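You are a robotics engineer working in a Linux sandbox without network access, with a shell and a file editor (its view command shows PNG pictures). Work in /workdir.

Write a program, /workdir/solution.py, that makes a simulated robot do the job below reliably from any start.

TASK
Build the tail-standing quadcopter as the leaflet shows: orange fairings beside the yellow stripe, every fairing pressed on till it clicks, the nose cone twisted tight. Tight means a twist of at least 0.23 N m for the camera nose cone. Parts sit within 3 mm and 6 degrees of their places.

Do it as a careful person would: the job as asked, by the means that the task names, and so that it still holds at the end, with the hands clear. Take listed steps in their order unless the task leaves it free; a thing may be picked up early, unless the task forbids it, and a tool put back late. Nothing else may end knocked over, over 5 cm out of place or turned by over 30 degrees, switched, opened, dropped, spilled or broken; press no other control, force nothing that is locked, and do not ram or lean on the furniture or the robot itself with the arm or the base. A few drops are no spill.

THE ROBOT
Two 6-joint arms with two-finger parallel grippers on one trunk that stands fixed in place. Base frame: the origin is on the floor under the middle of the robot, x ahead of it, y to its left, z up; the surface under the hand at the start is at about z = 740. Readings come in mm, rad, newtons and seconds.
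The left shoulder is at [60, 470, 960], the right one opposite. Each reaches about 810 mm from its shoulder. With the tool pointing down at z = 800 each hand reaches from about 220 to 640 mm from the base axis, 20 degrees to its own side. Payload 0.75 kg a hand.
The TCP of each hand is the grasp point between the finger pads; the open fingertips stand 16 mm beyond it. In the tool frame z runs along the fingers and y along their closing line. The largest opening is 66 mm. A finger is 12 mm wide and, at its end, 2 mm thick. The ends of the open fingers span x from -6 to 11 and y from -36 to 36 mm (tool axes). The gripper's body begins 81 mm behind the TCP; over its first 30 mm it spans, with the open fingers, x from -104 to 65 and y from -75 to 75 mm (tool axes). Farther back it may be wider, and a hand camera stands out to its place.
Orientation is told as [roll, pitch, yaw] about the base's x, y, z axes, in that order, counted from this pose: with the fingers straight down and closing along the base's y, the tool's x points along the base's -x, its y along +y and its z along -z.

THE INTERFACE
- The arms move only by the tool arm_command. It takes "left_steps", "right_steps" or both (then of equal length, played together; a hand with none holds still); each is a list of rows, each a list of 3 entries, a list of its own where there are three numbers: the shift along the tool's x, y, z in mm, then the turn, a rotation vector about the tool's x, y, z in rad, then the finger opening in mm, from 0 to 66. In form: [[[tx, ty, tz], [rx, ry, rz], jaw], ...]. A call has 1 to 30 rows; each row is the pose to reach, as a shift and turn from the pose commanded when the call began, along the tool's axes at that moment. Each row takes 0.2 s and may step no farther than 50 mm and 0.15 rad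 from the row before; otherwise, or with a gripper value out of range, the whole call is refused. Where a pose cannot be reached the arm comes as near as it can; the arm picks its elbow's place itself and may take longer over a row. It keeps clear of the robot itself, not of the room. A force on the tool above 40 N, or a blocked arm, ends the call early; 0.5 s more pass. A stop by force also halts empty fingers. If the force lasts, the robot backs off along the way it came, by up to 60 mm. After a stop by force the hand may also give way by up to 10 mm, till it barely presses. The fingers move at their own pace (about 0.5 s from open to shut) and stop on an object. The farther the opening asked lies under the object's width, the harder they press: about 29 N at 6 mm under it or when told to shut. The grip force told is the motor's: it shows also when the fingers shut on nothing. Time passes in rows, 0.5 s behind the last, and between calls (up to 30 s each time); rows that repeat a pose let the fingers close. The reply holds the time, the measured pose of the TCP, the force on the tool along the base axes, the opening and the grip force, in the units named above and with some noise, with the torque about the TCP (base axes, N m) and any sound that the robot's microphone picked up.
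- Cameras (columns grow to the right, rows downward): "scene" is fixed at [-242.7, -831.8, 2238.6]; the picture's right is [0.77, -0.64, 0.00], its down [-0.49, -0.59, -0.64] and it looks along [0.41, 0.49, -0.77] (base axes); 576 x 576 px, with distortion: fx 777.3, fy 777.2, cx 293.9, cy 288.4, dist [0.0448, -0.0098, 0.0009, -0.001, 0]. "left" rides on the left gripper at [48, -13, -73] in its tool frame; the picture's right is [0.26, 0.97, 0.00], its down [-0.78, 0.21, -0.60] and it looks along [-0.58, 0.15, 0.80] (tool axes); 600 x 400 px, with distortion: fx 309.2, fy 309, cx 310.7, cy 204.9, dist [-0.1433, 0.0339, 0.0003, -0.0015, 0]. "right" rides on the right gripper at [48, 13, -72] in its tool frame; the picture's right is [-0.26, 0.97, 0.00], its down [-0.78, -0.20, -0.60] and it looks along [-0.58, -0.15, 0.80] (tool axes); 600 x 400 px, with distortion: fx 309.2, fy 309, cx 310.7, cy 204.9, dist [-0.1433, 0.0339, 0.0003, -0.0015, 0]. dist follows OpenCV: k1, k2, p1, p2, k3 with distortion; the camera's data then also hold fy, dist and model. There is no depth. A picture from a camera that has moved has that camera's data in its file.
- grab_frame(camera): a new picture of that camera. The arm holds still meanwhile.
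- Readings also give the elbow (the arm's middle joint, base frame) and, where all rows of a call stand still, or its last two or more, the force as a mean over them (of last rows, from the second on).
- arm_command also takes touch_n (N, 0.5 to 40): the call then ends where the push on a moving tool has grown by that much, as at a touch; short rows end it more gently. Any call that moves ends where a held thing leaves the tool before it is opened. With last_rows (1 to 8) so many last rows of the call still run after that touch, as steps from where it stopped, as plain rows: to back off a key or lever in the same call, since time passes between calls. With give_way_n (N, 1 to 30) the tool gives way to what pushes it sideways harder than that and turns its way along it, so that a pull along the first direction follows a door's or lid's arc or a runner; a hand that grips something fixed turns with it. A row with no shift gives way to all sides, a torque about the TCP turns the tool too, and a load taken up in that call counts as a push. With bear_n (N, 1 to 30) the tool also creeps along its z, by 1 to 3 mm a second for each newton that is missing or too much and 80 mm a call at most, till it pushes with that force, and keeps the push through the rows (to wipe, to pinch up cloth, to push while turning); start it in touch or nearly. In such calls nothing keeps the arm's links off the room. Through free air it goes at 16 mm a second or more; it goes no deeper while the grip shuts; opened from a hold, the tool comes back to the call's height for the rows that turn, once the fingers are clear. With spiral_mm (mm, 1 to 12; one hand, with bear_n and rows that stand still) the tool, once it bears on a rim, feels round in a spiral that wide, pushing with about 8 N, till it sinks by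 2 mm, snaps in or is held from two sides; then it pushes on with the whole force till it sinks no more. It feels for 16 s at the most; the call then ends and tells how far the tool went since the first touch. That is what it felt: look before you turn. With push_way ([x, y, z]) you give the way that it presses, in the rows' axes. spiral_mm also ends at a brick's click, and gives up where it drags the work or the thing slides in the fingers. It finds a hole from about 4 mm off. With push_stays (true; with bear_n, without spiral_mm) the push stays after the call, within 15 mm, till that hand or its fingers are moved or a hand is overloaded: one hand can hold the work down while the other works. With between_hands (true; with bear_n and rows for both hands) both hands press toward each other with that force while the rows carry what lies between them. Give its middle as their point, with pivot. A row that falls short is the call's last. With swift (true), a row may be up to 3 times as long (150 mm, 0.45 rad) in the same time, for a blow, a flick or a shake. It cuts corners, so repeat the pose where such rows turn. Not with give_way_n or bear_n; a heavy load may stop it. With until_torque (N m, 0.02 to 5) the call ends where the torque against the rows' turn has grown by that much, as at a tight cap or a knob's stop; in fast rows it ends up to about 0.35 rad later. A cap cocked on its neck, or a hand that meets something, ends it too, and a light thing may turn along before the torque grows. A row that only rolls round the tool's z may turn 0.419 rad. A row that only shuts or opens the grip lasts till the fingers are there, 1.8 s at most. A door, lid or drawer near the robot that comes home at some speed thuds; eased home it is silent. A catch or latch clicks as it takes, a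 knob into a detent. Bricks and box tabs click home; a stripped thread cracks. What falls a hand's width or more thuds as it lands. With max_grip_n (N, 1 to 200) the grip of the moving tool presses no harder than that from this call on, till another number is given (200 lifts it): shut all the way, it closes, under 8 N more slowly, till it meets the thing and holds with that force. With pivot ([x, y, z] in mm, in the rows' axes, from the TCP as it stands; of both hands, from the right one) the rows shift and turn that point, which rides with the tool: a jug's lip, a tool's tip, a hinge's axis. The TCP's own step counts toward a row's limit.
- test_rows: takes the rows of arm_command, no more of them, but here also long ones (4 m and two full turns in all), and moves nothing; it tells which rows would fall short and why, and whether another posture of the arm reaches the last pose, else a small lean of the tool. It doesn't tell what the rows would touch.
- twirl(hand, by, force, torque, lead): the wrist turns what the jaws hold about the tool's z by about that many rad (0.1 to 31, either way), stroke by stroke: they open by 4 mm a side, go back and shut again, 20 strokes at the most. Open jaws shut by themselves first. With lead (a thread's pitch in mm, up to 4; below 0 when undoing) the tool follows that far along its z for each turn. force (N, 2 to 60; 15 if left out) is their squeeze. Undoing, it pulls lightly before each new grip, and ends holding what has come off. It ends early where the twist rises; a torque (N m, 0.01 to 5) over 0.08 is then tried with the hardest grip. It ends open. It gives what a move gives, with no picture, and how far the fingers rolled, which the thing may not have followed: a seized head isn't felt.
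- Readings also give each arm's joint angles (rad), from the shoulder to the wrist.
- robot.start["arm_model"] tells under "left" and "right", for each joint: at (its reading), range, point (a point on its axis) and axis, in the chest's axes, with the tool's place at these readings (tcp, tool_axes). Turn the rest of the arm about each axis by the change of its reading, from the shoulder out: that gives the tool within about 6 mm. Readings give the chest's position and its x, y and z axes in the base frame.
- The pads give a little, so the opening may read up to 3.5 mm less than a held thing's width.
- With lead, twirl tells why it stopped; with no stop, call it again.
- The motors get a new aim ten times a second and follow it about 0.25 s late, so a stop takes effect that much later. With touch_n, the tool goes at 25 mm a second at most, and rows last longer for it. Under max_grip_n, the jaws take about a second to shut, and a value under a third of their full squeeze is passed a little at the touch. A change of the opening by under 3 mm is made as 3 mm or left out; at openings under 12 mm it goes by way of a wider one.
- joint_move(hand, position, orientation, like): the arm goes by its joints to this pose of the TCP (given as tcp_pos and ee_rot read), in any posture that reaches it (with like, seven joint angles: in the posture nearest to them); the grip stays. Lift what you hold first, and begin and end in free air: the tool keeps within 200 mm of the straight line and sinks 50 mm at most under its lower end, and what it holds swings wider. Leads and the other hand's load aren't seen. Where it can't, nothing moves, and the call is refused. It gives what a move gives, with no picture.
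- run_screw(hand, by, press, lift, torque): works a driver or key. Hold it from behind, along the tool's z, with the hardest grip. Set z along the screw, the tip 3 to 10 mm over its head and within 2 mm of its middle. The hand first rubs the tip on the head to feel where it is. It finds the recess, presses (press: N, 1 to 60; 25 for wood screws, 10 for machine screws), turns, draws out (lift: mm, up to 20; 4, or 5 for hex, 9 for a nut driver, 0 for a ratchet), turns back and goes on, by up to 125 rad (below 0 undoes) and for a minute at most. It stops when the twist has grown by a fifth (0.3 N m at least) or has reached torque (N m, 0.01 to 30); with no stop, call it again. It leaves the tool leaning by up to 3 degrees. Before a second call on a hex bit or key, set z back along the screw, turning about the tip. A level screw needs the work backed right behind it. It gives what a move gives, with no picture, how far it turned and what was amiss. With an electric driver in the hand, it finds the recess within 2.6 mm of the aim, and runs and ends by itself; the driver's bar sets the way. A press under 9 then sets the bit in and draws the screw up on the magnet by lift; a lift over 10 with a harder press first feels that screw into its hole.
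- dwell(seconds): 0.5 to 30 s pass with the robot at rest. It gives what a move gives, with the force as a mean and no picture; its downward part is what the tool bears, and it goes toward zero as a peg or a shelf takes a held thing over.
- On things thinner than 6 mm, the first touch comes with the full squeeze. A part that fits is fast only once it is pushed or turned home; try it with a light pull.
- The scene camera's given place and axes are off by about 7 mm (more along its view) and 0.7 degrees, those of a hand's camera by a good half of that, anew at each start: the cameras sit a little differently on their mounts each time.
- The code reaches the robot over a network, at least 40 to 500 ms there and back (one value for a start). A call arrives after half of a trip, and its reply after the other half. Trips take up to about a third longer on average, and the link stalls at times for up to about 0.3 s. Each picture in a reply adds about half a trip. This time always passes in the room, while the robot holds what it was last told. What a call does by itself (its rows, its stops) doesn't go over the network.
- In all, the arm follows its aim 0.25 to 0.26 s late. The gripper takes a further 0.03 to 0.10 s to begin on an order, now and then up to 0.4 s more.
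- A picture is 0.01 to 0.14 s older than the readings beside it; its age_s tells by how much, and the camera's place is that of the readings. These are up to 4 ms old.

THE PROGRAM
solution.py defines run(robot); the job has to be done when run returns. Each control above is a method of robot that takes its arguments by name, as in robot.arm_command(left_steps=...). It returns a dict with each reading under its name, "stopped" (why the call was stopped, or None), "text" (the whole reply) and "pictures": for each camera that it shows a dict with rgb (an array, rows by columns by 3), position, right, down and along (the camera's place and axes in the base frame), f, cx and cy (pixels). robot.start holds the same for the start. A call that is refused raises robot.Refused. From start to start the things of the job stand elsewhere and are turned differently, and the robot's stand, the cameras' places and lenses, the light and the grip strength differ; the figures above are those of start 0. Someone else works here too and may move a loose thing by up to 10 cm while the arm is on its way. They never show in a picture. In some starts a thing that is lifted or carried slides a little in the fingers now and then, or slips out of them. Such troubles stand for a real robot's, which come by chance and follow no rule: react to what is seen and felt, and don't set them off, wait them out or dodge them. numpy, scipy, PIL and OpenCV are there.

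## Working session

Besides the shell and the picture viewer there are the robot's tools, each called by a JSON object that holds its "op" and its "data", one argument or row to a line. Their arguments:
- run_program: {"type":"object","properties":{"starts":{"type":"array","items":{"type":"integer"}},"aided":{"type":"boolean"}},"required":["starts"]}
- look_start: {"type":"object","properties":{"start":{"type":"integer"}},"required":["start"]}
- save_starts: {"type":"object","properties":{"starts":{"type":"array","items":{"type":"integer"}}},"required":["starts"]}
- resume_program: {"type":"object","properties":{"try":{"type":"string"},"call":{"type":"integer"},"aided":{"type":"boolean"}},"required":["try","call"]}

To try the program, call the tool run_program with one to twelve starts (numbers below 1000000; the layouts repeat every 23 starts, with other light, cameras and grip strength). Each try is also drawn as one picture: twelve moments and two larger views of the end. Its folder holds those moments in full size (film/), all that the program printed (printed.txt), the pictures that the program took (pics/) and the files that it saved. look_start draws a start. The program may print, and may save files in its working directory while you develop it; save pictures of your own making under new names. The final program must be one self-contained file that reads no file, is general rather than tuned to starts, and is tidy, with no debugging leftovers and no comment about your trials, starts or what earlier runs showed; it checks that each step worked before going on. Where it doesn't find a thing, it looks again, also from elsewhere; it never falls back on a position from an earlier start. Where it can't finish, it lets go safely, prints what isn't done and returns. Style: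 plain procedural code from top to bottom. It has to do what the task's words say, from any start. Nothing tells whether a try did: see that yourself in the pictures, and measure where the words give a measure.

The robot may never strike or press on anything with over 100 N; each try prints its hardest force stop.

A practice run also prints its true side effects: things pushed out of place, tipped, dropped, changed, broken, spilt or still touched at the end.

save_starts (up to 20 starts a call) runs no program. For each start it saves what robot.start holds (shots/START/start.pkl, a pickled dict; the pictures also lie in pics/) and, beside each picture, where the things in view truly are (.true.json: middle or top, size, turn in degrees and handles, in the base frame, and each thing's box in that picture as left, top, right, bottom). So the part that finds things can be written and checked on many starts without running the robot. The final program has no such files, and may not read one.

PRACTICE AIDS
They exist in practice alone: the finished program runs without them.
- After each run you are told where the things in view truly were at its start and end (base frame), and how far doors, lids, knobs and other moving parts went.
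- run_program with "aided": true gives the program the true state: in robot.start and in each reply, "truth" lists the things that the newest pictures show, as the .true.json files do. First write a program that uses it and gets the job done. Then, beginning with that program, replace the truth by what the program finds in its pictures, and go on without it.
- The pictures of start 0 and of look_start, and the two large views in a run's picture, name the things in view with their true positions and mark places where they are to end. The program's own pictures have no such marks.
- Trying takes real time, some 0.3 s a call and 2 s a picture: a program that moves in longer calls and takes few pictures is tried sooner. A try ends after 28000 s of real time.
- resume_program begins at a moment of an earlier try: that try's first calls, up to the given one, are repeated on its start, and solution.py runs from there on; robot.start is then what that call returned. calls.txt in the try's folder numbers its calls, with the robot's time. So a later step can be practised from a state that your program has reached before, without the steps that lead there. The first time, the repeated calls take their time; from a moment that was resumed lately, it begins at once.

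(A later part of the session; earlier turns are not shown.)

```bash
cd /workdir && cat src/plan.py src/hand.py
```

```text
# ---------------------------------------------------------------- where parts go, and how a hand gets them there

TIP = np.array([3.3, 0, 13])
LOOK_BACK = 95.0
LEANS, WING_LEANS = (12, 24, 33, 40, 46, 51, 56, 62, 68), (0, 10, 20, 30, 38, 45, 51, 56, 61, 66)
RIGHTING_LEANS, SHIFTING_LEANS = (44, 50, 56, 62), (75, 90, 105, 120, 135)


def pinch(point, headings, leans, width, openings, cost=0.0, use='standing', short=0.0, rolls=(0,)):
    """Grasps with the fingertips at a point of a part, or short of it; T is the tool's pose in the part's frame.

    width is what the jaws then read, and openings are the roomy and the tight one to come with.
    A grasp is of use for a 'standing' or a 'lying' part, or is a 'makeshift' that only gets a standing one into the open."""
    angles = itertools.product(headings, np.radians(leans), np.radians((0, 180) if use == 'lying' else rolls))
    return [dict(T=pose(point - R @ (TIP + [0, 0, short]), R), point=np.array(point, float), width=width, openings=openings,
                 cost=cost, use=use) for R in itertools.starmap(leaning, angles)]


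CONE_HEADINGS = np.arange(24) * np.pi / 12
FAIRING_GRASPS = (pinch((0, 0, 14), [0], LEANS, 33.6, (48, 41)) + pinch((0, 0, 23), [0], LEANS, 33.6, (48, 41), 1)
                  + pinch((0, 0, 24), [0, np.pi / 48], range(33, 46, 3), 33.6, (46, 40), 3, 'makeshift', rolls=(-35, -25, 25, 35))
                  + pinch((0, 0, 15), [0], RIGHTING_LEANS + SHIFTING_LEANS, 33.6, (52, 44), use='lying'))
GRASPS = dict(
    wing=(pinch((24, 0, 26), [0, np.pi], WING_LEANS, 11.4, (32, 21)) + pinch((20, 0, 37), [0, np.pi], WING_LEANS, 11.4, (32, 21), 0.4)
          + pinch((26.9, 3, 24), [-QUARTER_TURN], RIGHTING_LEANS + (75, 90), 52.5, (66, 62), use='lying')
          + pinch((26.9, -3, 24), [QUARTER_TURN], RIGHTING_LEANS + (75, 90), 52.5, (66, 62), use='lying')),
    motor=(pinch((0, 0, 13), [0], LEANS, 12.3, (24, 20)) + pinch((0, 0, 13), [0], RIGHTING_LEANS + (68,), 12.3, (36, 24), use='lying')
           + pinch((0, 0, -11), [0], SHIFTING_LEANS, 20.5, (42, 32), use='lying')),
    orange=FAIRING_GRASPS,
    white=FAIRING_GRASPS,
    battery=(pinch((0, 0, 58), [0], LEANS, 26.8, (46, 39)) + pinch((0, 0, 66), [0], LEANS, 26.8, (46, 39), 1)
             + pinch((0, 0, 58), [-0.3, 0.3], LEANS, 26.8, (46, 39), 3, 'makeshift')
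             + pinch((0, 0, 66), [-0.3, 0.3], LEANS, 26.8, (46, 39), 4, 'makeshift')
             + pinch((0, 0, 45), [0], RIGHTING_LEANS + SHIFTING_LEANS, 26.8, (46, 39), use='lying')),
    cone=(pinch((0, 0, 22), CONE_HEADINGS, LEANS, 54.5, (66, 62)) + pinch((0, 0, 33), CONE_HEADINGS, LEANS, 54.5, (66, 62), 1)
          + pinch((0, 0, 43), CONE_HEADINGS, LEANS, 53.5, (66, 62), 3, 'makeshift')
          + pinch((0, 0, 43), CONE_HEADINGS, LEANS[-4:], 52.0, (66, 62), 5, 'makeshift', short=7)
          + pinch((0, 0, 26), [np.pi], RIGHTING_LEANS + (68,) + SHIFTING_LEANS, 54.5, (66, 62), use='lying')))
# The point of each part that leads into its seat.
FEET = dict(dict.fromkeys(GRASPS, (0, 0, 0)), wing=(2.1, 0, 0), motor=(0, 0, MOTOR_FOOT))
# For each sort of seat, in mm above a part's place there: where its foot meets the rim, how far down it must
# come to be surely in, and how far down it must be led before it may be let go.
SEATS = dict(slot=(71, 58, 50), ring=(22.4, 18, 13), stand=(22.4, 18, 10), cap=(FLANGE_TOP, 2.8, 0), bay=(56, 52, 25), nose=(6, 4.4, 3),
             table=(0, 0, 0))
# And the height at which it may be moved sideways over the seat and what stands up from that.
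CLEAR_HEIGHTS = dict(slot=83, ring=40, stand=40, cap=27, bay=68, nose=34, table=15)
BEARERS = dict(ring='slot', cap='ring')


def table_seat(T):
    return 'table', tuple(T.flat)


def seat_pose(seat):
    """Where a part ends in a seat."""
    sort, k = seat
    if sort == 'table':
        return np.reshape(k, (4, 4))
    if sort == 'stand':
        return bearer_of(seat)['T'] @ pose((STAND_SEATS[k], 0, STAND_HEIGHT))
    if sort == 'ring':
        return levelled(bearer_of(seat)['T'] @ pose((RING_PLACE, 0, RING_HEIGHT)))
    if sort == 'cap':
        return levelled(bearer_of(seat)['T'])
    if sort == 'slot':
        return world['fuselage'] @ pose(R=Rz(DIAGONALS[k])) @ pose((RAIL_PLACE, 0, SLOT_FLOOR))
    if sort == 'bay':
        return world['fuselage'] @ pose((0, 0, BAY_FLOOR), Rz(DIAGONALS[0]))
    return world['fuselage'] @ pose((0, 0, SHOULDER_RING), Rz(QUARTER_TURN))


def steps():
    """The leaflet's steps as (kind, seat); within each step the seats far from the robot come first."""
    far_first = sorted(range(4), key=lambda k: -(Rz(world['stripe'] + DIAGONALS[k])[:2, 0] @ [1, 0.1]))
    return ([('wing', ('slot', k)) for k in far_first] + [('motor', ('ring', k)) for k in far_first]
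            + [('orange' if np.cos(DIAGONALS[k]) < 0 else 'white', ('cap', k)) for k in far_first]
            + [('battery', ('bay', 0)), ('cone', ('nose', 0))])


def bearer_of(seat):
    """The thing that a seat is part of, unless that is the fuselage or the table."""
    if seat[0] == 'stand':
        return next(iter(things_of('stand')), None)
    return thing_at(BEARERS[seat[0]], seat[1]) if seat[0] in BEARERS else None


def seat_exists(seat):
    return bearer_of(seat) is not None or seat[0] not in ('stand', *BEARERS)


def vacant_seats(kind):
    """The seats for a kind of part that exist by now and are empty."""
    seats = [('stand', k) for k in range(4) if kind == 'motor']
    seats += [seat for part, seat in steps() if part == kind] if world['ready'] else []
    return [seat for seat in seats if seat_exists(seat) and not thing_at(*seat)]


def holds_for(kind, use, leans=None):
    """Holds (hand, number of the grasp) of one use, if wanted only those that lean within a range of degrees."""
    low, high = leans or (0, 180)
    return [(hand, number) for hand in HANDS for number, grasp in enumerate(GRASPS[kind])
            if grasp['use'] == use and low - 1 < np.degrees(np.arccos(-grasp['T'][2, 2])) < high + 1]


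def backed(T, distance):
    """A tool pose drawn back along the fingers; a hand that leans far over its camera is righted a little on the way."""
    lean = np.arccos(np.clip(-T[2, 2], -1, 1)) * (T[2, 0] < 0)
    return T @ pose((0, 0, -distance), Ry(0.45 * max(lean - 0.45, 0) * distance / LOOK_BACK))


def strain(q):
    """How awkward a posture is: nearly stretched, with a straight wrist, or much twisted."""
    beyond = np.maximum([0.75 - q[2], 0.55 - q[4], q[4] - 1.9, abs(q[3]) - 1.1, abs(q[5]) - 1.5], 0)
    return ((beyond / [0.22, 0.22, 0.2, 1.0, 1.0]) ** 2).sum()


def crowding(hand, q, opening, solids, slack=0.0):
    """How tight the room around the hand is; endless where it might touch."""
    balls = balls_of(hand, q, opening)
    room = (np.minimum(gaps(balls, solids), balls[:, 2] - balls[:, 3] - world['jig'][2, 3] + 0.2 * MARGINS) + slack + world['slack']) / MARGINS
    fingers = 2 * len(FINGER_BALLS)
    lack = np.maximum([1 - room[:fingers].min(), 1 - room[fingers:].min()], 0)
    return np.inf if lack.max() > 0.75 else 4 * (lack ** 2).sum()


def station_cost(hand, tool, rise, opening, width, solids, limit=np.inf, slack=0.0):
    """The cost of opening and shutting the fingers at a tool pose that the hand reaches along them or from rise mm above."""
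    reach = 602.0 + 0.7 * min(slack + world['slack'], 2)
    q = joints_for(hand, tool, reach)
    over = None if q is None else joints_for(hand, raised(tool, rise), reach + 0.5)
    if over is None:
        return np.inf
    cost = max(strain(q), strain(over)) + 0.7 * (1 + tool[2, 2]) + 6 * tool[2, 1] ** 2
    if cost < limit:
        cost += max(crowding(hand, q, jaws, solids, slack) for jaws in (opening, width))
    for distance in (25, 55, LOOK_BACK):
        q = joints_for(hand, backed(tool, distance), reach) if cost < limit else None
        if q is None:
            return np.inf
        cost += 0.3 * crowding(hand, q, opening, solids, slack)
    return cost


def best_station(hand, kind, T, grasp, rise, solids, tight, slack=0.0):
    """The best way to have a part at T in this grasp: its cost, the turn of the part about its axis, and the jaws' opening."""
    spins = np.arange(0, FULL - 0.01, KINDS[kind]['period'] or np.pi / 24)
    tools = T @ np.array([pose(R=Rz(spin)) for spin in spins]) @ grasp['T']
    spans = np.linalg.norm(tools[:, :3, 3] - HAND_LENGTH * tools[:, :3, 2] - arms[hand]['shoulder'], axis=1)
    best = np.inf, 0.0, 66
    for k in np.argsort(spans):
        if spans[k] < 620 and tools[k, 2, 2] < -0.3 and abs(tools[k, 2, 1]) < 0.42:
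            for opening, extra in zip(grasp['openings'], (0, tight)):
                if extra < best[0]:
                    cost = station_cost(hand, tools[k], rise, opening, grasp['width'], solids, best[0] - extra, slack)
                    best = min(best, (cost + extra, spins[k], opening))
    return best


def stations(kind, T, rise, holds, solids, tight=1.0):
    """The best station for each of the holds that will do for a part at T."""
    found = {}
    for hand, number in holds:
        if np.linalg.norm(T[:3, 3] - arms[hand]['shoulder']) < 850:
            cost, spin, opening = best_station(hand, kind, T, GRASPS[kind][number], rise + 10, solids, tight)
            if cost < np.inf:
                found[hand, number] = cost + GRASPS[kind][number]['cost'], spin, opening
    return found


def placings(kind, seat, holds, solids, tight=1.0):
    """The stations for letting a part go in a seat."""
    free = SEATS[seat[0]][2]
    return stations(kind, raised(seat_pose(seat), free), CLEAR_HEIGHTS[seat[0]] - 10 - free, holds, solids, tight)


def depth_of(thing):
    """How far a part must rise to be out of its seat."""
    return max(SEATS[thing['seat'][0]][0] - gap(thing['T'], seat_pose(thing['seat']))[2], 0) if thing['seat'] else 0


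def least_cost(options):
    return min(options.values(), default=(np.inf,))[0]


def surroundings(*left_out, more=()):
    return solids_of(bodies_but(*left_out) + [(TRUNK, pose())] + list(more))


def pickings(thing, solids):
    """The stations for picking a part up; holds that failed on it cost more."""
    kind, found = thing['kind'], {}
    for use in ('lying',) if is_lying(thing['T']) else ('standing', 'makeshift'):
        if least_cost(found) > 3:
            found.update(stations(kind, thing['T'], depth_of(thing), holds_for(kind, use), solids))
    return {hold: (cost + 0.5 * len(thing['misses']) + thing['misses'].count(hold), *rest) for hold, (cost, *rest) in found.items()}


def stopovers(kind, rest, solids):
    """Free seats in which a part may wait, upright or in another rest, each with a cost for nearness to other things."""
    if kind == 'motor' and rest is None:
        return [(seat, 0.0) for seat in vacant_seats(kind) if seat[0] == 'stand']
    period = KINDS[kind]['period'] if rest is None else FULL
    found = []
    for x, y in itertools.product(range(295, 600, 55), range(-480, 481, 60)):
        for yaw in np.arange(0, period - 0.01, np.pi / 6) if period else [0.0]:
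            T = pose((x, y, world['jig'][2, 3]), Rz(yaw)) @ (pose() if rest is None else rest)
            room = gaps(balls_in(KINDS[kind]['shape'], T), solids, 70.0).min()
            if room > 22:
                found.append((table_seat(T), ((70 - room) / 45) ** 2))
    return found


def cheapest(options, count):
    """The cheapest few holds of each hand."""
    ranked = sorted(options, key=options.get)
    return [hold for hand in HANDS for hold in [hold for hold in ranked if hold[0] == hand][:count]]


def move_of(cost, thing, hold, station, seat):
    grasp = GRASPS[thing['kind']][hold[1]]
    grasp = dict(grasp, T=pose(R=Rz(station[1])) @ grasp['T'])
    return dict(cost=cost, thing=thing, hold=hold, hand=hold[0], grasp=grasp, opening=station[2], seat=seat)


def cheapest_move(moves):
    return min(filter(None, moves), key=lambda move: move['cost'], default=None)


def plan_stopover(thing, picking, onward, rest=None, future=()):
    """The best move to a stopover from which one of the onward holds, each with its further cost, can take the part."""
    kind, solids, later = thing['kind'], surroundings(thing), surroundings(thing, more=future)
    first, best = cheapest(picking, 4), None
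    for stop, nearness in sorted(stopovers(kind, rest, later) if picking else [], key=lambda entry: entry[1]):
        limit = best['cost'] - 0.1 - least_cost(picking) - nearness if best else np.inf
        holds = [hold for hold in onward if onward[hold] < limit]
        taking = stations(kind, seat_pose(stop), SEATS[stop[0]][0], holds, later)
        further = min((cost + onward[hold] for hold, (cost, _, _) in taking.items()), default=np.inf)
        if further < limit and np.abs(gap(seat_pose(stop), thing['T']) / [20, 20, 20, 0.2, 0.2, 0.2]).max() > 1:
            putting = placings(kind, stop, first, solids)
            best = cheapest_move([best] + [move_of(picking[hold][0] + cost + nearness + further, thing, hold, picking[hold], stop)
                                           for hold, (cost, _, _) in putting.items()])
    return best


def plan_move(things, seat, placing):
    """The next move that brings one of the standing things toward the seat: straight there, or to a stopover first."""
    picks = [(thing, pickings(thing, surroundings(thing))) for thing in things]
    best = cheapest_move(move_of(station[0] + placing[hold][0], thing, hold, station, seat)
                         for thing, picking in picks for hold, station in picking.items() if hold in placing)
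    thing, picking = min(picks, key=lambda pick: least_cost(pick[1]))
    if least_cost(picking) + least_cost(placing) + 2.5 < (best['cost'] if best else np.inf):
        detour = plan_stopover(thing, picking, {hold: placing[hold][0] + 2.5 for hold in cheapest(placing, 3)})
        best = cheapest_move([best, detour and detour['seat'] != seat and detour])
    return best


def finished_shapes():
    """The wings and fairings as they will stand on the fuselage."""
    wings = [seat_pose(('slot', k)) for k in range(4)]
    return [(WING, T) for T in wings] + [(FAIRING, T @ pose((RING_PLACE, 0, RING_HEIGHT))) for T in wings]


def loose_parts():
    return [thing for thing in things_of(*GRASPS) if thing['seat'] is None]


def plan_opening(thing, picking):
    """A move that stands a part up in the open or, if it lies awkwardly for that, lays it down better."""
    kind, future = thing['kind'], finished_shapes()
    easy = [hold for hold in holds_for(kind, 'standing', (30, 33)) if GRASPS[kind][hold[1]]['cost'] == 0]
    easy = dict.fromkeys(easy[::len(easy) // 8 + 1], 0.0)
    if not is_lying(thing['T']):
        return plan_stopover(thing, picking, easy, None, future)
    righting = holds_for(kind, 'lying', (0, 68))
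    move = plan_stopover(thing, {hold: picking[hold] for hold in righting if hold in picking}, easy, None, future)
    if move is None or move['cost'] > 7:
        move = cheapest_move([move, plan_stopover(thing, picking, dict.fromkeys(holds_for(kind, 'lying', (56, 56)), 4.0), rest_of(thing), future)])
    return move


def plan_clearing(thing):
    """A move that sets a part in the open or, where no hand gets at it, the neighbour that is most in the way."""
    picking = pickings(thing, surroundings(thing))
    moves = [plan_opening(thing, picking)]
    if moves[0] is None or least_cost(picking) > 4:
        neighbours = [near for near in loose_parts() if near is not thing and np.linalg.norm((near['T'] - thing['T'])[:3, 3]) < 170]
        gains = [(least_cost(pickings(thing, surroundings(thing, near))), np.linalg.norm((near['T'] - thing['T'])[:3, 3]), k)
                 for k, near in enumerate(neighbours)]
        for cost, _, k in sorted(gains):
            if moves[0] is None or cost < least_cost(picking) - 2:
                move = plan_opening(neighbours[k], pickings(neighbours[k], surroundings(neighbours[k])))
                if move:
                    return move
    return moves[0]


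def shut_in_part():
    """A part that can hardly be picked up once the wings stand on the fuselage, the one that is easiest now."""
    costs = []
    for thing in loose_parts():
        if thing['kind'] != 'wing':
            later = least_cost(pickings(thing, surroundings(thing, more=finished_shapes())))
            now = least_cost(pickings(thing, surroundings(thing))) if later > 2.5 else later
            if later == np.inf or later > now + 1.5:
                costs.append((now, thing))
    return min(costs, key=lambda entry: entry[0], default=(0, None))[1]


# ---------------------------------------------------------------- travelling

def moving_balls(hand, q):
    """Spheres for the arm and for what it holds."""
    arm = arms[hand]
    balls = balls_of(hand, q, max(arm['jaw'], arm['width']))
    held = arm['held']
    return np.vstack([balls, balls_in(KINDS[held['kind']]['shape'], tool_at(hand, q) @ held['grip'])]) if held else balls


def ascent(hand, q, floor):
    """Joint vectors that lead up from q till the hand and its load are above the floor."""
    balls, T = moving_balls(hand, q), tool_at(hand, q)
    height = floor - (balls[:, 2] - balls[:, 3]).min()
    return straight(hand, T, within_reach(hand, raised(T, height), 600.0), 25.0) if height > 3 else []


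def travel(hand, goal):
    """Go up, across and down to a joint vector, no higher than is needed to pass over everything."""
    arm, table = arms[hand], world['jig'][2, 3]
    solids = surroundings(arm['held'])
    apart = balls_of(other(hand), arms[other(hand)]['q'], 66)
    best = 0.0, None
    for floor in (100, 165, 220, 290):
        up, down = ascent(hand, arm['q'], table + floor), ascent(hand, goal, table + floor)
        if up is None or down is None:
            continue
        first, last = ([arm['q']] + up)[-1], ([goal] + down)[-1]
        across = np.linspace(first, last, int(np.abs(last - first).max() / 0.04) + 2)
        room = min([30.0] + [5 * gaps(moving_balls(hand, q), solids).min() for q in up + down])
        for k, q in enumerate(across):
            balls = moving_balls(hand, q)
            spare = min(gaps(balls, solids).min(), (balls[:, 2] - balls[:, 3]).min() - table - 70,
                        (cdist(balls[:, :3], apart[:, :3]) - balls[:, 3:] - apart[:, 3]).min())
            room = min(room, spare * (2 if k in (0, len(across) - 1) else 1))
        if room > best[0]:
            best = room, up + [first, last] + down[::-1] + [goal]
        if room > 20:
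            break
    note('travel', floor, best[0])
    return best[1] is not None and drive(hand, best[1], 35.0 if arm['held'] else 45.0)


def rest_posture(hand, eye):
    """A posture beside the table in which the arm hides least of it from the eye."""
    rays = unit(table_grid(50) - eye)

    def shade(q):
        balls = balls_of(hand, q, 66)
        return (np.linalg.norm(np.cross(rays[:, None], balls[:, :3] - eye), axis=2) < balls[:, 3] + 15).any(1).sum() + abs(q[0])

    side = np.sign(arms[hand]['shoulder'][1])
    return min((np.array([side * swing, tilt, 2.15, 0, 1.3, 0]) for swing in (0.3, 0.6, 0.9, 1.2) for tilt in (-0.75, -0.45)), key=shade)


def park(hand):
    return np.abs(arms[hand]['q'] - arms[hand]['rest']).max() < 0.1 or travel(hand, arms[hand]['rest'])


# ---------------------------------------------------------------- the gripper's shape

def finger_shape(side):
    """One finger in tool axes, with the inner face of its tip at y = 0."""
    shape = new_shape()
    sections = ((-1.2, 7.8, 0, 2.4, 16.7), (-13.8, 14.8, 3.3, 16.5, -17), (-20.8, 19, 5.4, 23.5, -35), (-27, 22, 7.5, 26.5, -50))
    blade = [(x, y, z) for x0, x1, y0, y1, z in sections for x in (x0, x1) for y in (y0, y1)]
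    knuckle = [(18.3 + 9.6 * np.cos(a), y, -49.7 + 9.6 * np.sin(a)) for a in np.arange(12) * np.pi / 6 for y in (7, 26.5)]
    root = list(itertools.product((-38, 16), (7, 29), (-80, -46)))
    for corners in (blade, knuckle, root):
        add_hull(shape, np.array(corners) * [1, side, 1])
    return shape


FINGERS = {side: finger_shape(side) for side in (-1, 1)}


def fingers_of(hand):
    return [(FINGERS[side], tool_pose(hand) @ pose((0, side * arms[hand]['width'] / 2, 0))) for side in (-1, 1)]


def finger_free(hand, view):
    """The part of a hand camera's picture that its own fingers leave free."""
    doubt = np.sqrt(np.diag(world['spread'])[18 * HANDS.index(hand):][12:15].max())
    return cv2.distanceTransform(1 - cover(view, fingers_of(hand)), cv2.DIST_L2, 3) > 3 + 7 * doubt


FINGER_BALLS = np.array([(x, y, z, r) for xs, y, z, r in (
    ((1, 5.5), 1.5, 14.5, 2.2), ((-1, 3, 7), 3, 9, 3.2), ((-3, 2, 7), 5, 2, 4.5), ((-5, 1, 7), 7.3, -7, 5.8),
    ((-7, 0.5, 8), 10, -17, 7.5), ((-10, 0, 9), 13, -30, 9.5), ((-16, 0, 17), 17, -47, 11.5), ((-8, 11), 17, -65, 14)) for x in xs])
PALM_BALLS = np.array([(x, y, -92, 17) for x in (-3, 11) for y in range(-60, 61, 20)]
                      + [(x, y, -82, 14) for x in (35, 52) for y in (-14, 0, 14)]
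                      + [(-83, y, -115, 32) for y in (-8, 8)] + [(-45, 0, -118, 22), (-8, 0, -125, 34), (-5, 0, -160, 38), (0, 0, -200, 42)])


# The room that is wanted around each sphere of the two fingers, the palm and the arm.
MARGINS = np.repeat([6.0, 15.0, 30.0], [2 * len(FINGER_BALLS), len(PALM_BALLS), 12])
TRUNK = new_shape()
add_hull(TRUNK, list(itertools.product((-300, 200), (-700, 700), (600, 845))))


def balls_of(hand, q, width):
    """Spheres (x, y, z, radius) that cover the gripper and the arm."""
    tool, _, points = chain(hand, q, arms[hand]['errors'])
    finger = FINGER_BALLS + [0, width / 2, 0, 0]
    balls = np.vstack([finger, finger * [1, -1, 1, 1], PALM_BALLS])
    balls[:, :3] = apply(tool, balls[:, :3])
    share = np.linspace(0.15, 1, 6)[:, None]
    links = [np.c_[points[a] + share * (points[b] - points[a]), np.full(6, radius)] for a, b, radius in ((3, 2, 42), (2, 1, 60))]
    return np.vstack([balls] + links)


def balls_in(shape, T):
    """Points at the middles and corners of a body's hulls, as spheres without size."""
    points = np.vstack([np.vstack([corners[::len(corners) // 24 + 1], middle]) for _, middle, _, corners in shape['hulls']])
    return np.c_[apply(T, points), np.zeros(len(points))]


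def solids_of(bodies):
    """The planes, middles and radii of the bodies' hulls, in the base frame."""
    hulls = [(planes @ inv(T), apply(T, middle), radius) for shape, T in bodies for planes, middle, radius, _ in shape['hulls']]
    planes, middles, radii = zip(*hulls)
    return planes, np.array(middles), np.array(radii)


def gaps(balls, solids, enough=30.0):
    """How far each sphere is from the nearest solid, or enough."""
    planes, middles, radii = solids
    least = np.full(len(balls), enough)
    for k in np.flatnonzero((cdist(balls[:, :3], middles) - balls[:, 3:] - radii < enough).any(0)):
        least = np.minimum(least, (balls[:, :3] @ planes[k][:, :3].T + planes[k][:, 3]).max(1) - balls[:, 3])
    return least
```

```bash
cd /workdir && cat src/arm.py src/calib.py src/full.py src/dbg.py src/e40.py q2.py
```

```text
# ---------------------------------------------------------------- the arms and their errors

HANDS = ('left', 'right')
TABLE_HEIGHT = 740.0
DOWN = np.diag([-1.0, 1.0, -1.0])
UPPER_ARM, FOREARM, HAND_LENGTH, ELBOW_OFFSET = 305.85, 300.0, 199.75, 0.19595
JOINT_SIGNS = {'left': np.array([-1, 1, 1, -1, 1, -1]), 'right': np.ones(6)}
JOINT_LOW = np.array([-2.0, -1.6, 0.0, -2.95, 0.12, -2.95])
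JOINT_HIGH = np.array([2.0, 1.215, 2.9, 2.95, 2.15, 2.95])
# Per arm: offsets of the six joints, shift and turn of its base, shift and turn of its camera on the mount.
ARM_ERRORS = np.r_[0.025, 0.008, 0.008, 0.06, 0.03, 0.04, [5, 5, 2], [0.007] * 3, [3] * 3, [0.006] * 3]

# How far the joints give, in rad per N m, and how far an aim must lead to move them when they bear no load.
GIVE = np.array([0.005, 0.003, 0.003, 0.010, 0.008, 0.015])
STICTION = np.array([0.0036, 0.0028, 0.0028, 0.002, 0.002, 0.004])

world = {}
arms = {}


def other(hand):
    return HANDS[1 - HANDS.index(hand)]


def chain(hand, q, errors=np.zeros(18)):
    """Tool pose, joint axes and points on them, for joint readings q and the given errors of the arm."""
    q = q + errors[:6]
    shoulder = arms[hand]['shoulder'] + errors[6:9]
    base = turn(errors[9:12]) @ Rz(q[0])
    forearm = base @ Ry(q[1] + q[2])
    rolled = forearm @ Rz(q[3])
    R = rolled @ Ry(q[4]) @ Rz(q[5])
    elbow = shoulder + base @ Ry(q[1] + ELBOW_OFFSET)[:, 2] * UPPER_ARM
    wrist = elbow + forearm[:, 2] * FOREARM
    axes = np.array([base[:, 2], base[:, 1], base[:, 1], forearm[:, 2], rolled[:, 1], R[:, 2]])
    return pose(wrist + R[:, 2] * HAND_LENGTH, R), axes, np.array([shoulder, shoulder, elbow, wrist, wrist, wrist])


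def turn_slopes(axes, points, place):
    """Nudges of a pose at place, one column for a unit turn about each axis."""
    return np.vstack([np.cross(axes, place - points).T, axes.T])


def tool_at(hand, q):
    return chain(hand, q, arms[hand]['errors'])[0]


def tool_pose(hand):
    return tool_at(hand, arms[hand]['q'])


def camera_mount(hand):
    return nudged(arms[hand]['mount'], arms[hand]['errors'][12:])


def camera_slopes(hand, q, place):
    """Nudges of a pose at place that rides with the camera, one column for each error of the arm."""
    tool, axes, points = chain(hand, q, arms[hand]['errors'])
    eye = (tool @ camera_mount(hand))[:3, 3]
    shifts = np.eye(6)[:, :3]
    return np.hstack([turn_slopes(axes, points, place), shifts, turn_slopes(np.eye(3), points[0], place),
                      shifts @ tool[:3, :3], turn_slopes(tool[:3, :3].T, eye, place)])


def joints_for(hand, T, reach=601.0):
    """Joint readings that put the true tool at T, or None."""
    errors = arms[hand]['errors']
    T = inv(pose(arms[hand]['shoulder'] + errors[6:9], turn(errors[9:12]))) @ T
    wrist = T[:3, 3] - HAND_LENGTH * T[:3, 2]
    span = np.linalg.norm(wrist)
    if not 200 < span < reach:
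        return None
    bend = np.arccos((span ** 2 - UPPER_ARM ** 2 - FOREARM ** 2) / (2 * UPPER_ARM * FOREARM))
    rise = np.arctan2(np.hypot(*wrist[:2]), wrist[2]) - np.arctan2(FOREARM * np.sin(bend), UPPER_ARM + FOREARM * np.cos(bend))
    base = np.arctan2(wrist[1], wrist[0])
    M = (Rz(base) @ Ry(rise + bend)).T @ T[:3, :3]
    q = np.array([base, rise - ELBOW_OFFSET, bend + ELBOW_OFFSET, np.arctan2(M[1, 2], M[0, 2]),
                  np.arccos(np.clip(M[2, 2], -1, 1)), np.arctan2(M[2, 1], -M[2, 0])]) - errors[:6]
    return q if np.all((q > JOINT_LOW) & (q < JOINT_HIGH)) else None


def leaning(heading, lean, roll=0.0):
    """Tool axes with the fingers leaning from the vertical toward the heading."""
    return Rz(heading) @ Ry(-lean) @ DOWN @ Rz(roll)


def read_pose(hand, reply):
    return pose(reply[hand + '_tcp_pos'], Rotation.from_euler('xyz', reply[hand + '_ee_rot']).as_matrix() @ DOWN)


def take_readings(reply):
    """Keep the reply; the coarse joint readings are sharpened by the finer reading of the tool's pose."""
    world['reply'] = reply
    scale = np.repeat([1 / 0.12, 1 / 0.001], 3)
    for hand in HANDS:
        q = np.delete(reply[hand + '_joint angles'], 2) * JOINT_SIGNS[hand]
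        T, axes, points = chain(hand, q)
        J = turn_slopes(axes, points, T[:3, 3]) * scale[:, None]
        arms[hand]['q'] = q + np.linalg.solve(J.T @ J + np.eye(6) / 0.0015 ** 2, J.T @ (gap(read_pose(hand, reply), T) * scale))
        arms[hand]['width'] = reply[hand + '_gripper_width']
    return reply


def begin(robot):
    start = robot.start
    world.clear()
    world.update(robot=robot, sightings=[], things=[], heard='', ready=False, slack=0.0, entered=set())
    world['jig'] = world['first_jig'] = pose((0, 0, TABLE_HEIGHT))
    for hand in HANDS:
        arms[hand] = dict(shoulder=np.round(np.add(start['chest position'], start['arm_model'][hand]['point'][1])),
                          mount=inv(read_pose(hand, start)) @ make_view(start['pictures'][hand])['told'],
                          errors=np.zeros(18), jaw=66.0, held=None, adrift=True)
    take_readings(start)
    for hand in HANDS:
        arms[hand]['aim'] = arms[hand]['q'].copy()


# ---------------------------------------------------------------- moving

def rows_between(hand, first, last, pace):
    """Joint vectors from first to last, so close that each makes a row."""
    for count in itertools.count(1):
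        path = [first + (last - first) * k / count for k in range(count + 1)]
        poses = [chain(hand, q)[0] for q in path]
        steps = np.array([gap(b, a) for a, b in zip(poses, poses[1:])])
        longest = max(np.linalg.norm(steps[:, :3], axis=1).max() / pace, np.linalg.norm(steps[:, 3:], axis=1).max() / 0.14)
        if longest <= 1 and np.abs(last - first).max() / count < 0.2:
            return path[1:]


def play(hand, aims, pace=45.0, hold=0):
    """Lead the arm's aim through these joint vectors. Tells whether all rows ran."""
    arm = arms[hand]
    if arm['adrift']:
        settle(hand)
    path = [q for a, b in zip([arm['aim']] + list(aims), aims) for q in rows_between(hand, a, b, pace)]
    path += path[-1:] * hold
    for first in range(0, len(path), 28):
        part = path[first:first + 28]
        back = inv(chain(hand, arm['aim'])[0])
        steps = [back @ chain(hand, q)[0] for q in part]
        rows = [[S[:3, 3].tolist(), turn_of(S[:3, :3]).tolist(), float(arm['jaw'])] for S in steps]
        reply = take_readings(world['robot'].arm_command(**{hand + '_steps': rows}))
        world['heard'] += reply['text'].partition('heard')[2]
        arm['aim'] = part[-1]
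        if reply['stopped'] or 'approached as far as' in reply['text']:
            arm.update(aim=arm['q'] + dead_band(hand, arm['q'])[0], adrift=True)
            return False
    return True


def settle(hand):
    """Make the arm's aim known again after a call that ended early: a move by the joints sets it outright."""
    arm, robot = arms[hand], world['robot']
    arm.update(aim=arm['q'] + dead_band(hand, arm['q'])[0], adrift=False)
    T = chain(hand, arm['aim'])[0]
    try:
        take_readings(robot.joint_move(hand=hand, position=T[:3, 3].tolist(),
                                       orientation=Rotation.from_matrix(T[:3, :3] @ DOWN).as_euler('xyz').tolist(),
                                       like=np.insert(arm['aim'] * JOINT_SIGNS[hand], 2, 0).tolist()))
    except robot.Refused:
        arm['aim'] = arm['q'].copy()


def dead_band(hand, q):
    """Middle and half width of the range of aims, counted from q, in which sag and friction keep the joints at q."""
    tool, axes, points = chain(hand, q)
    loads = ((7.85, (points[0] + points[2]) / 2, 2), (7.16, (points[2] + points[3]) / 2, 3), (7.06, apply(tool, [-15, 0, -105]), 6))
    torque = sum(-weight / 1000 * turn_slopes(axes, points, place)[2] * (np.arange(6) < joints) for weight, place, joints in loads)
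    return -GIVE * torque, STICTION + 0.0015 * np.abs(torque)


def aims_for(hand, path, start):
    """Aims that lead the joints along the path by as much as sag and friction hold them back."""
    aims, at = [], start
    for q in path:
        way = np.sign(q - at) * (np.abs(q - at) > 0.0006)
        middle, half = dead_band(hand, q)
        aims.append(q + middle + way * half)
        at = np.where(way != 0, q, at)
    return aims


def drive(hand, path, pace=45.0, hold=1):
    return play(hand, aims_for(hand, path, arms[hand]['q']), pace, hold)


def within_reach(hand, T, reach=602.0):
    """T, drawn level toward the shoulder as far as the arm's length demands."""
    wrist = T[:3, 3] - HAND_LENGTH * T[:3, 2] - arms[hand]['shoulder'] - arms[hand]['errors'][6:9]
    excess = np.hypot(*wrist[:2]) - np.sqrt(max(reach ** 2 - wrist[2] ** 2, 0))
    return pose(-max(excess, 0) * unit(wrist * [1, 1, 0])) @ T


def straight(hand, first, last, step=12.0):
    """Joint vectors along the straight way between two tool poses, or None where part of it is out of reach."""
    way = gap(last, first)
    count = int(max(np.linalg.norm(way[:3]) / step, np.linalg.norm(way[3:]) / 0.1)) + 1
    path = [joints_for(hand, within_reach(hand, nudged(first, way * k / count), 603.5), 604.0) for k in range(1, count + 1)]
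    return None if any(q is None for q in path) else path


def glide(hand, goal, step=12.0, hold=1):
    path = straight(hand, tool_pose(hand), goal, step)
    return path is not None and drive(hand, path, hold=hold)


def hover(hand, goal, point, good, tries, rise=10.0):
    """Come down onto the goal over and over, each time allowing for the last miss, till a point of the tool misses it
    by so little that good(miss, tries so far) holds. Tells whether it came near.

    Every joint arrives moving, and the same way each time, so that its friction acts alike."""
    arm = arms[hand]
    q, over = joints_for(hand, goal, 604.0), joints_for(hand, within_reach(hand, raised(goal, rise), 604.0), 604.5)
    if q is None or over is None:
        return False
    tool, axes, points = chain(hand, q, arm['errors'])
    J = turn_slopes(axes, points, apply(tool, point))
    back = np.where(np.linalg.solve(J, np.eye(6)[2]) < 0, -1, 1) * np.maximum(np.abs(over - q), [0.005, 0.005, 0.006, 0.012, 0.012, 0.012])
    aims = aims_for(hand, [over] + [q + share * back for share in (1, 0.6, 0.35, 0.15, 0)], q)
    trim = np.zeros(6)
    for k in range(tries):
        if not play(hand, [aims[n] + trim for n in (0, 0, 1, 1, 2, 3, 4, 5)], hold=2):
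            return False
        miss = apply(tool_pose(hand), point) - apply(goal, point)
        if good(miss, k):
            break
        trim -= J[:3].T @ np.linalg.solve(J[:3] @ J[:3].T + 30.0 ** 2 * np.eye(3), np.clip(miss, -3, 3) * [0.6, 0.6, 0.4])
    note('hover', k + 1, miss)
    return np.hypot(*miss[:2]) < 3 and miss[2] < 6


def ease(hand, shift):
    """Go on by a small shift from where the tool is, keeping the lead that the joints have."""
    arm = arms[hand]
    start = tool_pose(hand)
    path = straight(hand, start, pose(shift) @ start, 2.0)
    return path is not None and play(hand, [q + arm['aim'] - arm['q'] for q in path], hold=1)


def bear(hand, force, point, base, rows=3):
    """Push down on a point of the tool with a force in N, by leading the aim beyond base as far as the joints give."""
    arm = arms[hand]
    tool, axes, points = chain(hand, arm['q'])
    aim = base - GIVE * turn_slopes(axes, points, apply(tool, point))[2] * force / 1000
    return play(hand, [arm['aim'] + (aim - arm['aim']) * (k + 1) / rows for k in range(rows)], hold=2)


def relax(hand):
    """Take back whatever lead or push the aim has, so that the tool stays where it is when the fingers open."""
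    return play(hand, [arms[hand]['q'] + dead_band(hand, arms[hand]['q'])[0]], hold=1)


def set_jaw(hand, opening):
    arms[hand]['jaw'] = opening
    return play(hand, [arms[hand]['aim']], hold=3)


# ---------------------------------------------------------------- looking, and learning the arms' errors

def look(camera):
    """A new picture, with the camera put where all that has been learned says that it is."""
    view = make_view(world['robot'].grab_frame(camera=camera)['pictures'][camera])
    view['camera'] = camera
    if camera in HANDS:
        view['q'] = arms[camera]['q'].copy()
        view['T'] = tool_pose(camera) @ camera_mount(camera)
        view['free'] = finger_free(camera, view)
    else:
        view['T'][:3, 3] += world['jig'][:3, 3] - world['first_jig'][:3, 3]
    for hand in HANDS:
        if arms[hand]['held']:
            arms[hand]['held']['T'] = tool_pose(hand) @ arms[hand]['held']['grip']
    return view


def jig_spread(hand, q):
    """Covariance of the jig's pose as this arm's camera will find it."""
    J = sighting_slopes(hand, q)
    return J @ world['spread'] @ J.T + spread_of(0.4, 0.003)


def sighting_slopes(hand, q):
    J = np.zeros((6, 40))
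    J[:, 18 * HANDS.index(hand):][:, :18] = camera_slopes(hand, q, world['jig'][:3, 3])
    J[:, 36:] = -np.eye(6)[:, [0, 1, 2, 5]]
    return J


def calibrate():
    """Fit the errors of both arms and the jig's place to all sightings of the jig."""
    prior = np.diag(1 / np.r_[ARM_ERRORS, ARM_ERRORS, 30, 30, 3, 0.2] ** 2)
    before = world['jig']
    for _ in range(3):
        x = np.r_[arms['left']['errors'], arms['right']['errors'], gap(world['jig'], world['first_jig'])[[0, 1, 2, 5]]]
        known, pull = prior.copy(), -prior @ x
        for hand, q, seen, weight in world['sightings']:
            misfit = gap(tool_at(hand, q) @ camera_mount(hand) @ seen, world['jig'])
            J = sighting_slopes(hand, q)
            trust = weight / (1 + misfit @ weight @ misfit / 60) if len(world['sightings']) > 10 else weight
            known += J.T @ trust @ J
            pull -= J.T @ trust @ misfit
        world['spread'] = np.linalg.inv(known)
        x = x + world['spread'] @ pull
        arms['left']['errors'], arms['right']['errors'] = x[:18], x[18:36]
        world['jig'] = nudged(world['first_jig'], np.r_[x[36:39], 0, 0, x[39]])
    for thing in world['things']:
        thing['T'] = pose((world['jig'] - before)[:3, 3]) @ thing['T']


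def likely_poses(view, shape, T, spread, count):
    """Poses drawn from the spread around T and slid across the picture to where the edges fit best."""
    _, points, _, normals = visible_edges(view, shape, T, [(shape, T)])
    pick = np.linspace(0, len(points) - 1, min(len(points), 200)).astype(int)
    points, normals = points[pick], normals[pick]
    middle = apply(T, points.mean(0))
    depth = apply(inv(view['T']), middle)[2]
    steps = np.arange(-10, 11, 2.5)
    shifts = np.stack(np.meshgrid(steps, steps), -1).reshape(-1, 1, 2)
    trials = []
    for step in np.random.default_rng(len(world['sightings'])).multivariate_normal(np.zeros(6), spread, count):
        score = edge_score(view, pixels_of(view, apply(nudged(T, step), points)) + shifts, normals, 2.5)
        step[:3] += view['T'][:3, :2] @ shifts[score.argmax(), 0] * depth / view['lens']['f']
        trials.append((score.max(), nudged(T, step)))
    return [T for _, T in sorted(trials, key=lambda trial: -trial[0])[:5]]


def sight_jig(view):
    """Find the jig in a hand camera's picture and learn from it. Tells whether it was seen well."""
    hand, jig = view['camera'], world['jig']
    spread = jig_spread(hand, view['q'])
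    doubt = np.sqrt(np.trace(spread[:3, :3]))
    starts = [jig] + (likely_poses(view, JIG, jig, 1.5 * spread, int(min(150 * doubt, 4000))) if doubt > 3 else [])
    fit = max((match([view], JIG, T, 4 * spread, (), (6, 5, 4, 3, 2, 1.5), jig) for T in starts), key=lambda fit: fit['count'])
    note('jig', hand, doubt, fit['share'], fit['count'])
    if fit['share'] < 0.55 or fit['count'] < 150:
        return False
    top = np.eye(6)
    top[:3, 3:] = np.cross([0, 0, 110], np.eye(3)).T
    noise = 6 * np.linalg.inv(fit['known'] + np.linalg.inv(spread_of(20, 0.2))) + top @ spread_of(0.2, 0.0008) @ top.T
    seen = inv(view['T']) @ fit['T']
    world['sightings'].append((hand, view['q'], seen, np.linalg.inv(noise)))
    calibrate()
    view['T'] = world['jig'] @ inv(seen)
    return True


def viewpoint(hand, target, heading, dip, distance, roll=0.0):
    """Tool pose from which the hand's camera looks at the target along the heading, dipping by this angle."""
    axes = Rz(heading) @ Ry(np.pi / 2 + dip) @ Rz(np.pi / 2 + roll)
    camera = pose(target - distance * axes[:, 2], axes @ Rx(-0.2))
    return camera @ inv(camera_mount(hand))

class Late(Exception): pass
_play = play
def play(*a, **k):
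    if world['reply']['clock'] > CAP: raise Late
    return _play(*a, **k)
CAP = 1900
@guarded
def run(robot):
    try:
        if not get_ready(Spy(robot)): return print('not ready')
        stage()
        print('undone', build())
        park('left'); park('right')
    except Late: print('late', len(open_steps()))

import pickle, time, copy, os, sys
np.set_printoptions(suppress=True, precision=2, linewidth=200)
LOG = dict(calls=[], pics=[]); T0 = time.time()
def slim(r): return {k: v for k, v in r.items() if k not in ('pictures', 'arm_model')}
class Spy:
    def __init__(s, robot, n0=0):
        s.r = robot; s.start = robot.start; s.Refused = robot.Refused; s.n = n0; s.truth = robot.start.get('truth')
    def __getattr__(s, name):
        f = getattr(s.r, name)
        def call(**kw):
            s.n += 1
            if LOG['pics'] and 'after' not in LOG['pics'][-1]: LOG['pics'][-1]['after'] = snapshot(True)
            t0 = time.time(); r = f(**kw); LOG['t_' + name] = LOG.get('t_' + name, 0) + time.time() - t0
            if r.get('truth'): s.truth = r['truth']
            e = dict(n=s.n, name=name, kw={k: v for k, v in kw.items() if 'steps' not in k}, r=slim(r), tag=LOG.get('tag', ''),
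                     aim={h: arms[h]['aim'].copy() for h in arms if 'aim' in arms[h]})
            LOG['calls'].append(e)
            if name == 'grab_frame':
                c = kw['camera']
                LOG['pics'].append(dict(n=s.n, tag=LOG.get('tag', ''), cam=c, r=r, state=slim(world['reply']), snap=snapshot(True)))
            else:
                ex = [l for l in r['text'].split('\n') if not l.startswith(('left_', 'right_', 'chest', 'clock', 'stop')) and 'joints allow' not in l]
                if ex or r['stopped']: note('!!', (r['stopped'] or '')[:110], ' | '.join(ex)[:220])
            return r
        return call
def snapshot(light=False):
    memo = {id(t['view']): 0 for t in world.get('things', []) + [a['held'] for a in arms.values() if a['held']] if 'view' in t}
    return copy.deepcopy(({k: v for k, v in world.items() if k not in ('robot', 'reply') and not (light and k in ('sightings', 'scene'))}, arms), memo)
def checkpoint(name):
    pickle.dump((world['robot'].n, snapshot()), open(f'cp_{name}.pkl', 'wb')); print('CP', name, world['robot'].n)
def restore(robot, path, call=None):
    import glob
    n, (w, a) = pickle.load(open(glob.glob('/workdir/runs/' + path)[0], 'rb'))
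    world.clear(); world.update(w); arms.update(a); world['robot'] = Spy(robot, call or n)
    if 'left_tcp_pos' in robot.start: take_readings(robot.start)
    else: take_readings(world['robot'].dwell(seconds=0.5))
def dump():
    print('real', int(time.time() - T0), {k[2:]: int(v) for k, v in LOG.items() if k.startswith('t_')})
    open('notes.txt', 'w').write(''.join('%d %s\n' % (n, ' '.join(fmt(x) for x in a)) for n, a in LOG.get('notes', [])))
    pickle.dump(LOG['pics'], open('log.pkl', 'wb')); pickle.dump(LOG['calls'], open('calls.pkl', 'wb'))
def tag(t): LOG['tag'] = t
def truth(name):
    t = world['robot'].truth
    t = t['things'] if isinstance(t, dict) and 'things' in t else t
    return [x for x in t if x['name'] == name]
D = np.radians
def guarded(f):
    def run(robot):
        try: f(robot)
        except Exception:
            import traceback; print(traceback.format_exc()[-1200:])
        dump()
    return run
def note(*a):
    LOG.setdefault('notes', []).append((getattr(world.get('robot'), 'n', 0), copy.deepcopy(a)))
def fmt(x):
    if isinstance(x, (float, np.floating)): return '%.2f' % x
    if isinstance(x, (np.ndarray, list)): return '[' + ' '.join(('%.1f' if abs(v) > 0.25 else '%.2f') % v for v in x) + ']'
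    if isinstance(x, tuple) and len(x) == 16: return '%.0f,%.0f,%.0f,z%.1f' % (x[3], x[7], np.degrees(np.arctan2(x[4], x[0])), x[10])
    if isinstance(x, tuple): return '(' + ','.join(fmt(v) for v in x) + ')'
    return str(x)
def stage():
    take_readings(world['robot'].dwell(seconds=0.5))
    pickle.dump((world['robot'].n, snapshot()), open(f"cp_{world['robot'].n}.pkl", 'wb')); note('CP', len(open_steps()), 'open', world['reply']['clock'])

class Late(Exception): pass
_play = play
def play(*a, **k):
    if world['reply']['clock'] > CAP: raise Late
    return _play(*a, **k)
CAP = 1500
@guarded
def run(robot):
    try:
        if not get_ready(Spy(robot)): return print('not ready')
        stage()
        rng = np.random.default_rng(int(abs(robot.start['right_tcp_pos'][0] * 10)))
        for kind in rng.permutation(['wing', 'white', 'battery', 'cone', 'motor']):
            kind = str(kind)
            moves = [move_of(p[h][0], t, h, p[h], None) for t in things_of(kind) if not is_lying(t['T']) for p in [pickings(t, surroundings(t))] for h in p]
            move = cheapest_move(moves)
            if not move or not pick(move):
                print(kind, 'no pick'); continue
            hand = move['hand']; T = tool_pose(hand)
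            goal = raised(T, rng.uniform(30, 90))
            if kind == 'motor': goal = pose((-70, 0, 0)) @ goal
            goal = pose(goal[:3, 3], turn(rng.uniform(0.5, 0.7) * np.array([0, 1, 0]) @ T[:3, :3].T * rng.choice([-1, 1]))) @ pose(-goal[:3, 3]) @ goal
            glide(hand, raised(T, 40)); glide(hand, within_reach(hand, goal))
            note('DROP', kind, foot_of(hand)); set_jaw(hand, 66); set_jaw(hand, 0); t0 = world['reply']['clock']
            give_up_lost(hand); stage()
            res = [kind, 'missing' if missing(kind) else '', '%ds' % (world['reply']['clock'] - t0)]
            for _ in range(5):
                lying = [t for t in loose_parts() if is_lying(t['T']) and len(t['misses']) < 4]
                move = lying and daring(plan_clearing, lying[0])
                if not move:
                    res.append('NOPLAN' if lying else ''); break
                res.append(lying[0]['kind'][0] + '%.0f' % move['cost']); carry_out(move); stage()
            res.append('left %s' % [t['kind'] for t in loose_parts() if is_lying(t['T'])]); print(*res, '%ds' % (world['reply']['clock'] - t0))
        park('left'); park('right')
    except Late: print('late')
from dv import *
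ims=[]
for run,ns in (('035_start92',(93,98,101,114,119)),('035_start99',(150,153,157,160,175,179)),('035_start98',(228,255,261,277,282,298,304)),('035_start96',(175,))):
  L=load(run)
  for n in ns:
    e=min(L,key=lambda e:abs(e['n']-n)); v=view_of(e); world.update(copy.deepcopy(e['after'])[0])
    ws=things_of('white'); tip=apply(tool_pose(e['cam']),[0,0,40]); t=min(ws,key=lambda t:np.linalg.norm(t['T'][:3,3]-tip)-200*is_lying(t['T'])); o=bodies_but(t)
    m=apply(t['T'],middle_of(FAIRING)); res=[]
    for tilt in (0,0.35,0.7,1.05):
      for yaw in np.arange(0,6.2,0.35):
        T=pose((m[0],m[1],world['jig'][2,3]),Rz(yaw))@resting(FAIRING,(np.cos(tilt),0,-np.sin(tilt)))
        lever=np.eye(6); lever[:3,3:]=np.cross(T[:3,:3]@middle_of(FAIRING),np.eye(3)).T
        f=match([v],FAIRING,T,lever@np.diag([4,4,0.8,.15,.15,.15])**2@lever.T,o,np.geomspace(9,1.5,6)); res.append(f)
    f=max(res,key=lambda f:f['count']); print(run[9:],e['n'],'tilt %.2f share %.2f count %.0f'%(-np.arcsin(f['T'][2,2]),f['share'],f['count']),apply(f['T'],middle_of(FAIRING))-[0,0,world['jig'][2,3]],'yaw %.0f'%np.degrees(bearing(f['T'][:3,2])),'| had %.2f %.0f'%(t['fit']['share'],t['fit']['count']))
```

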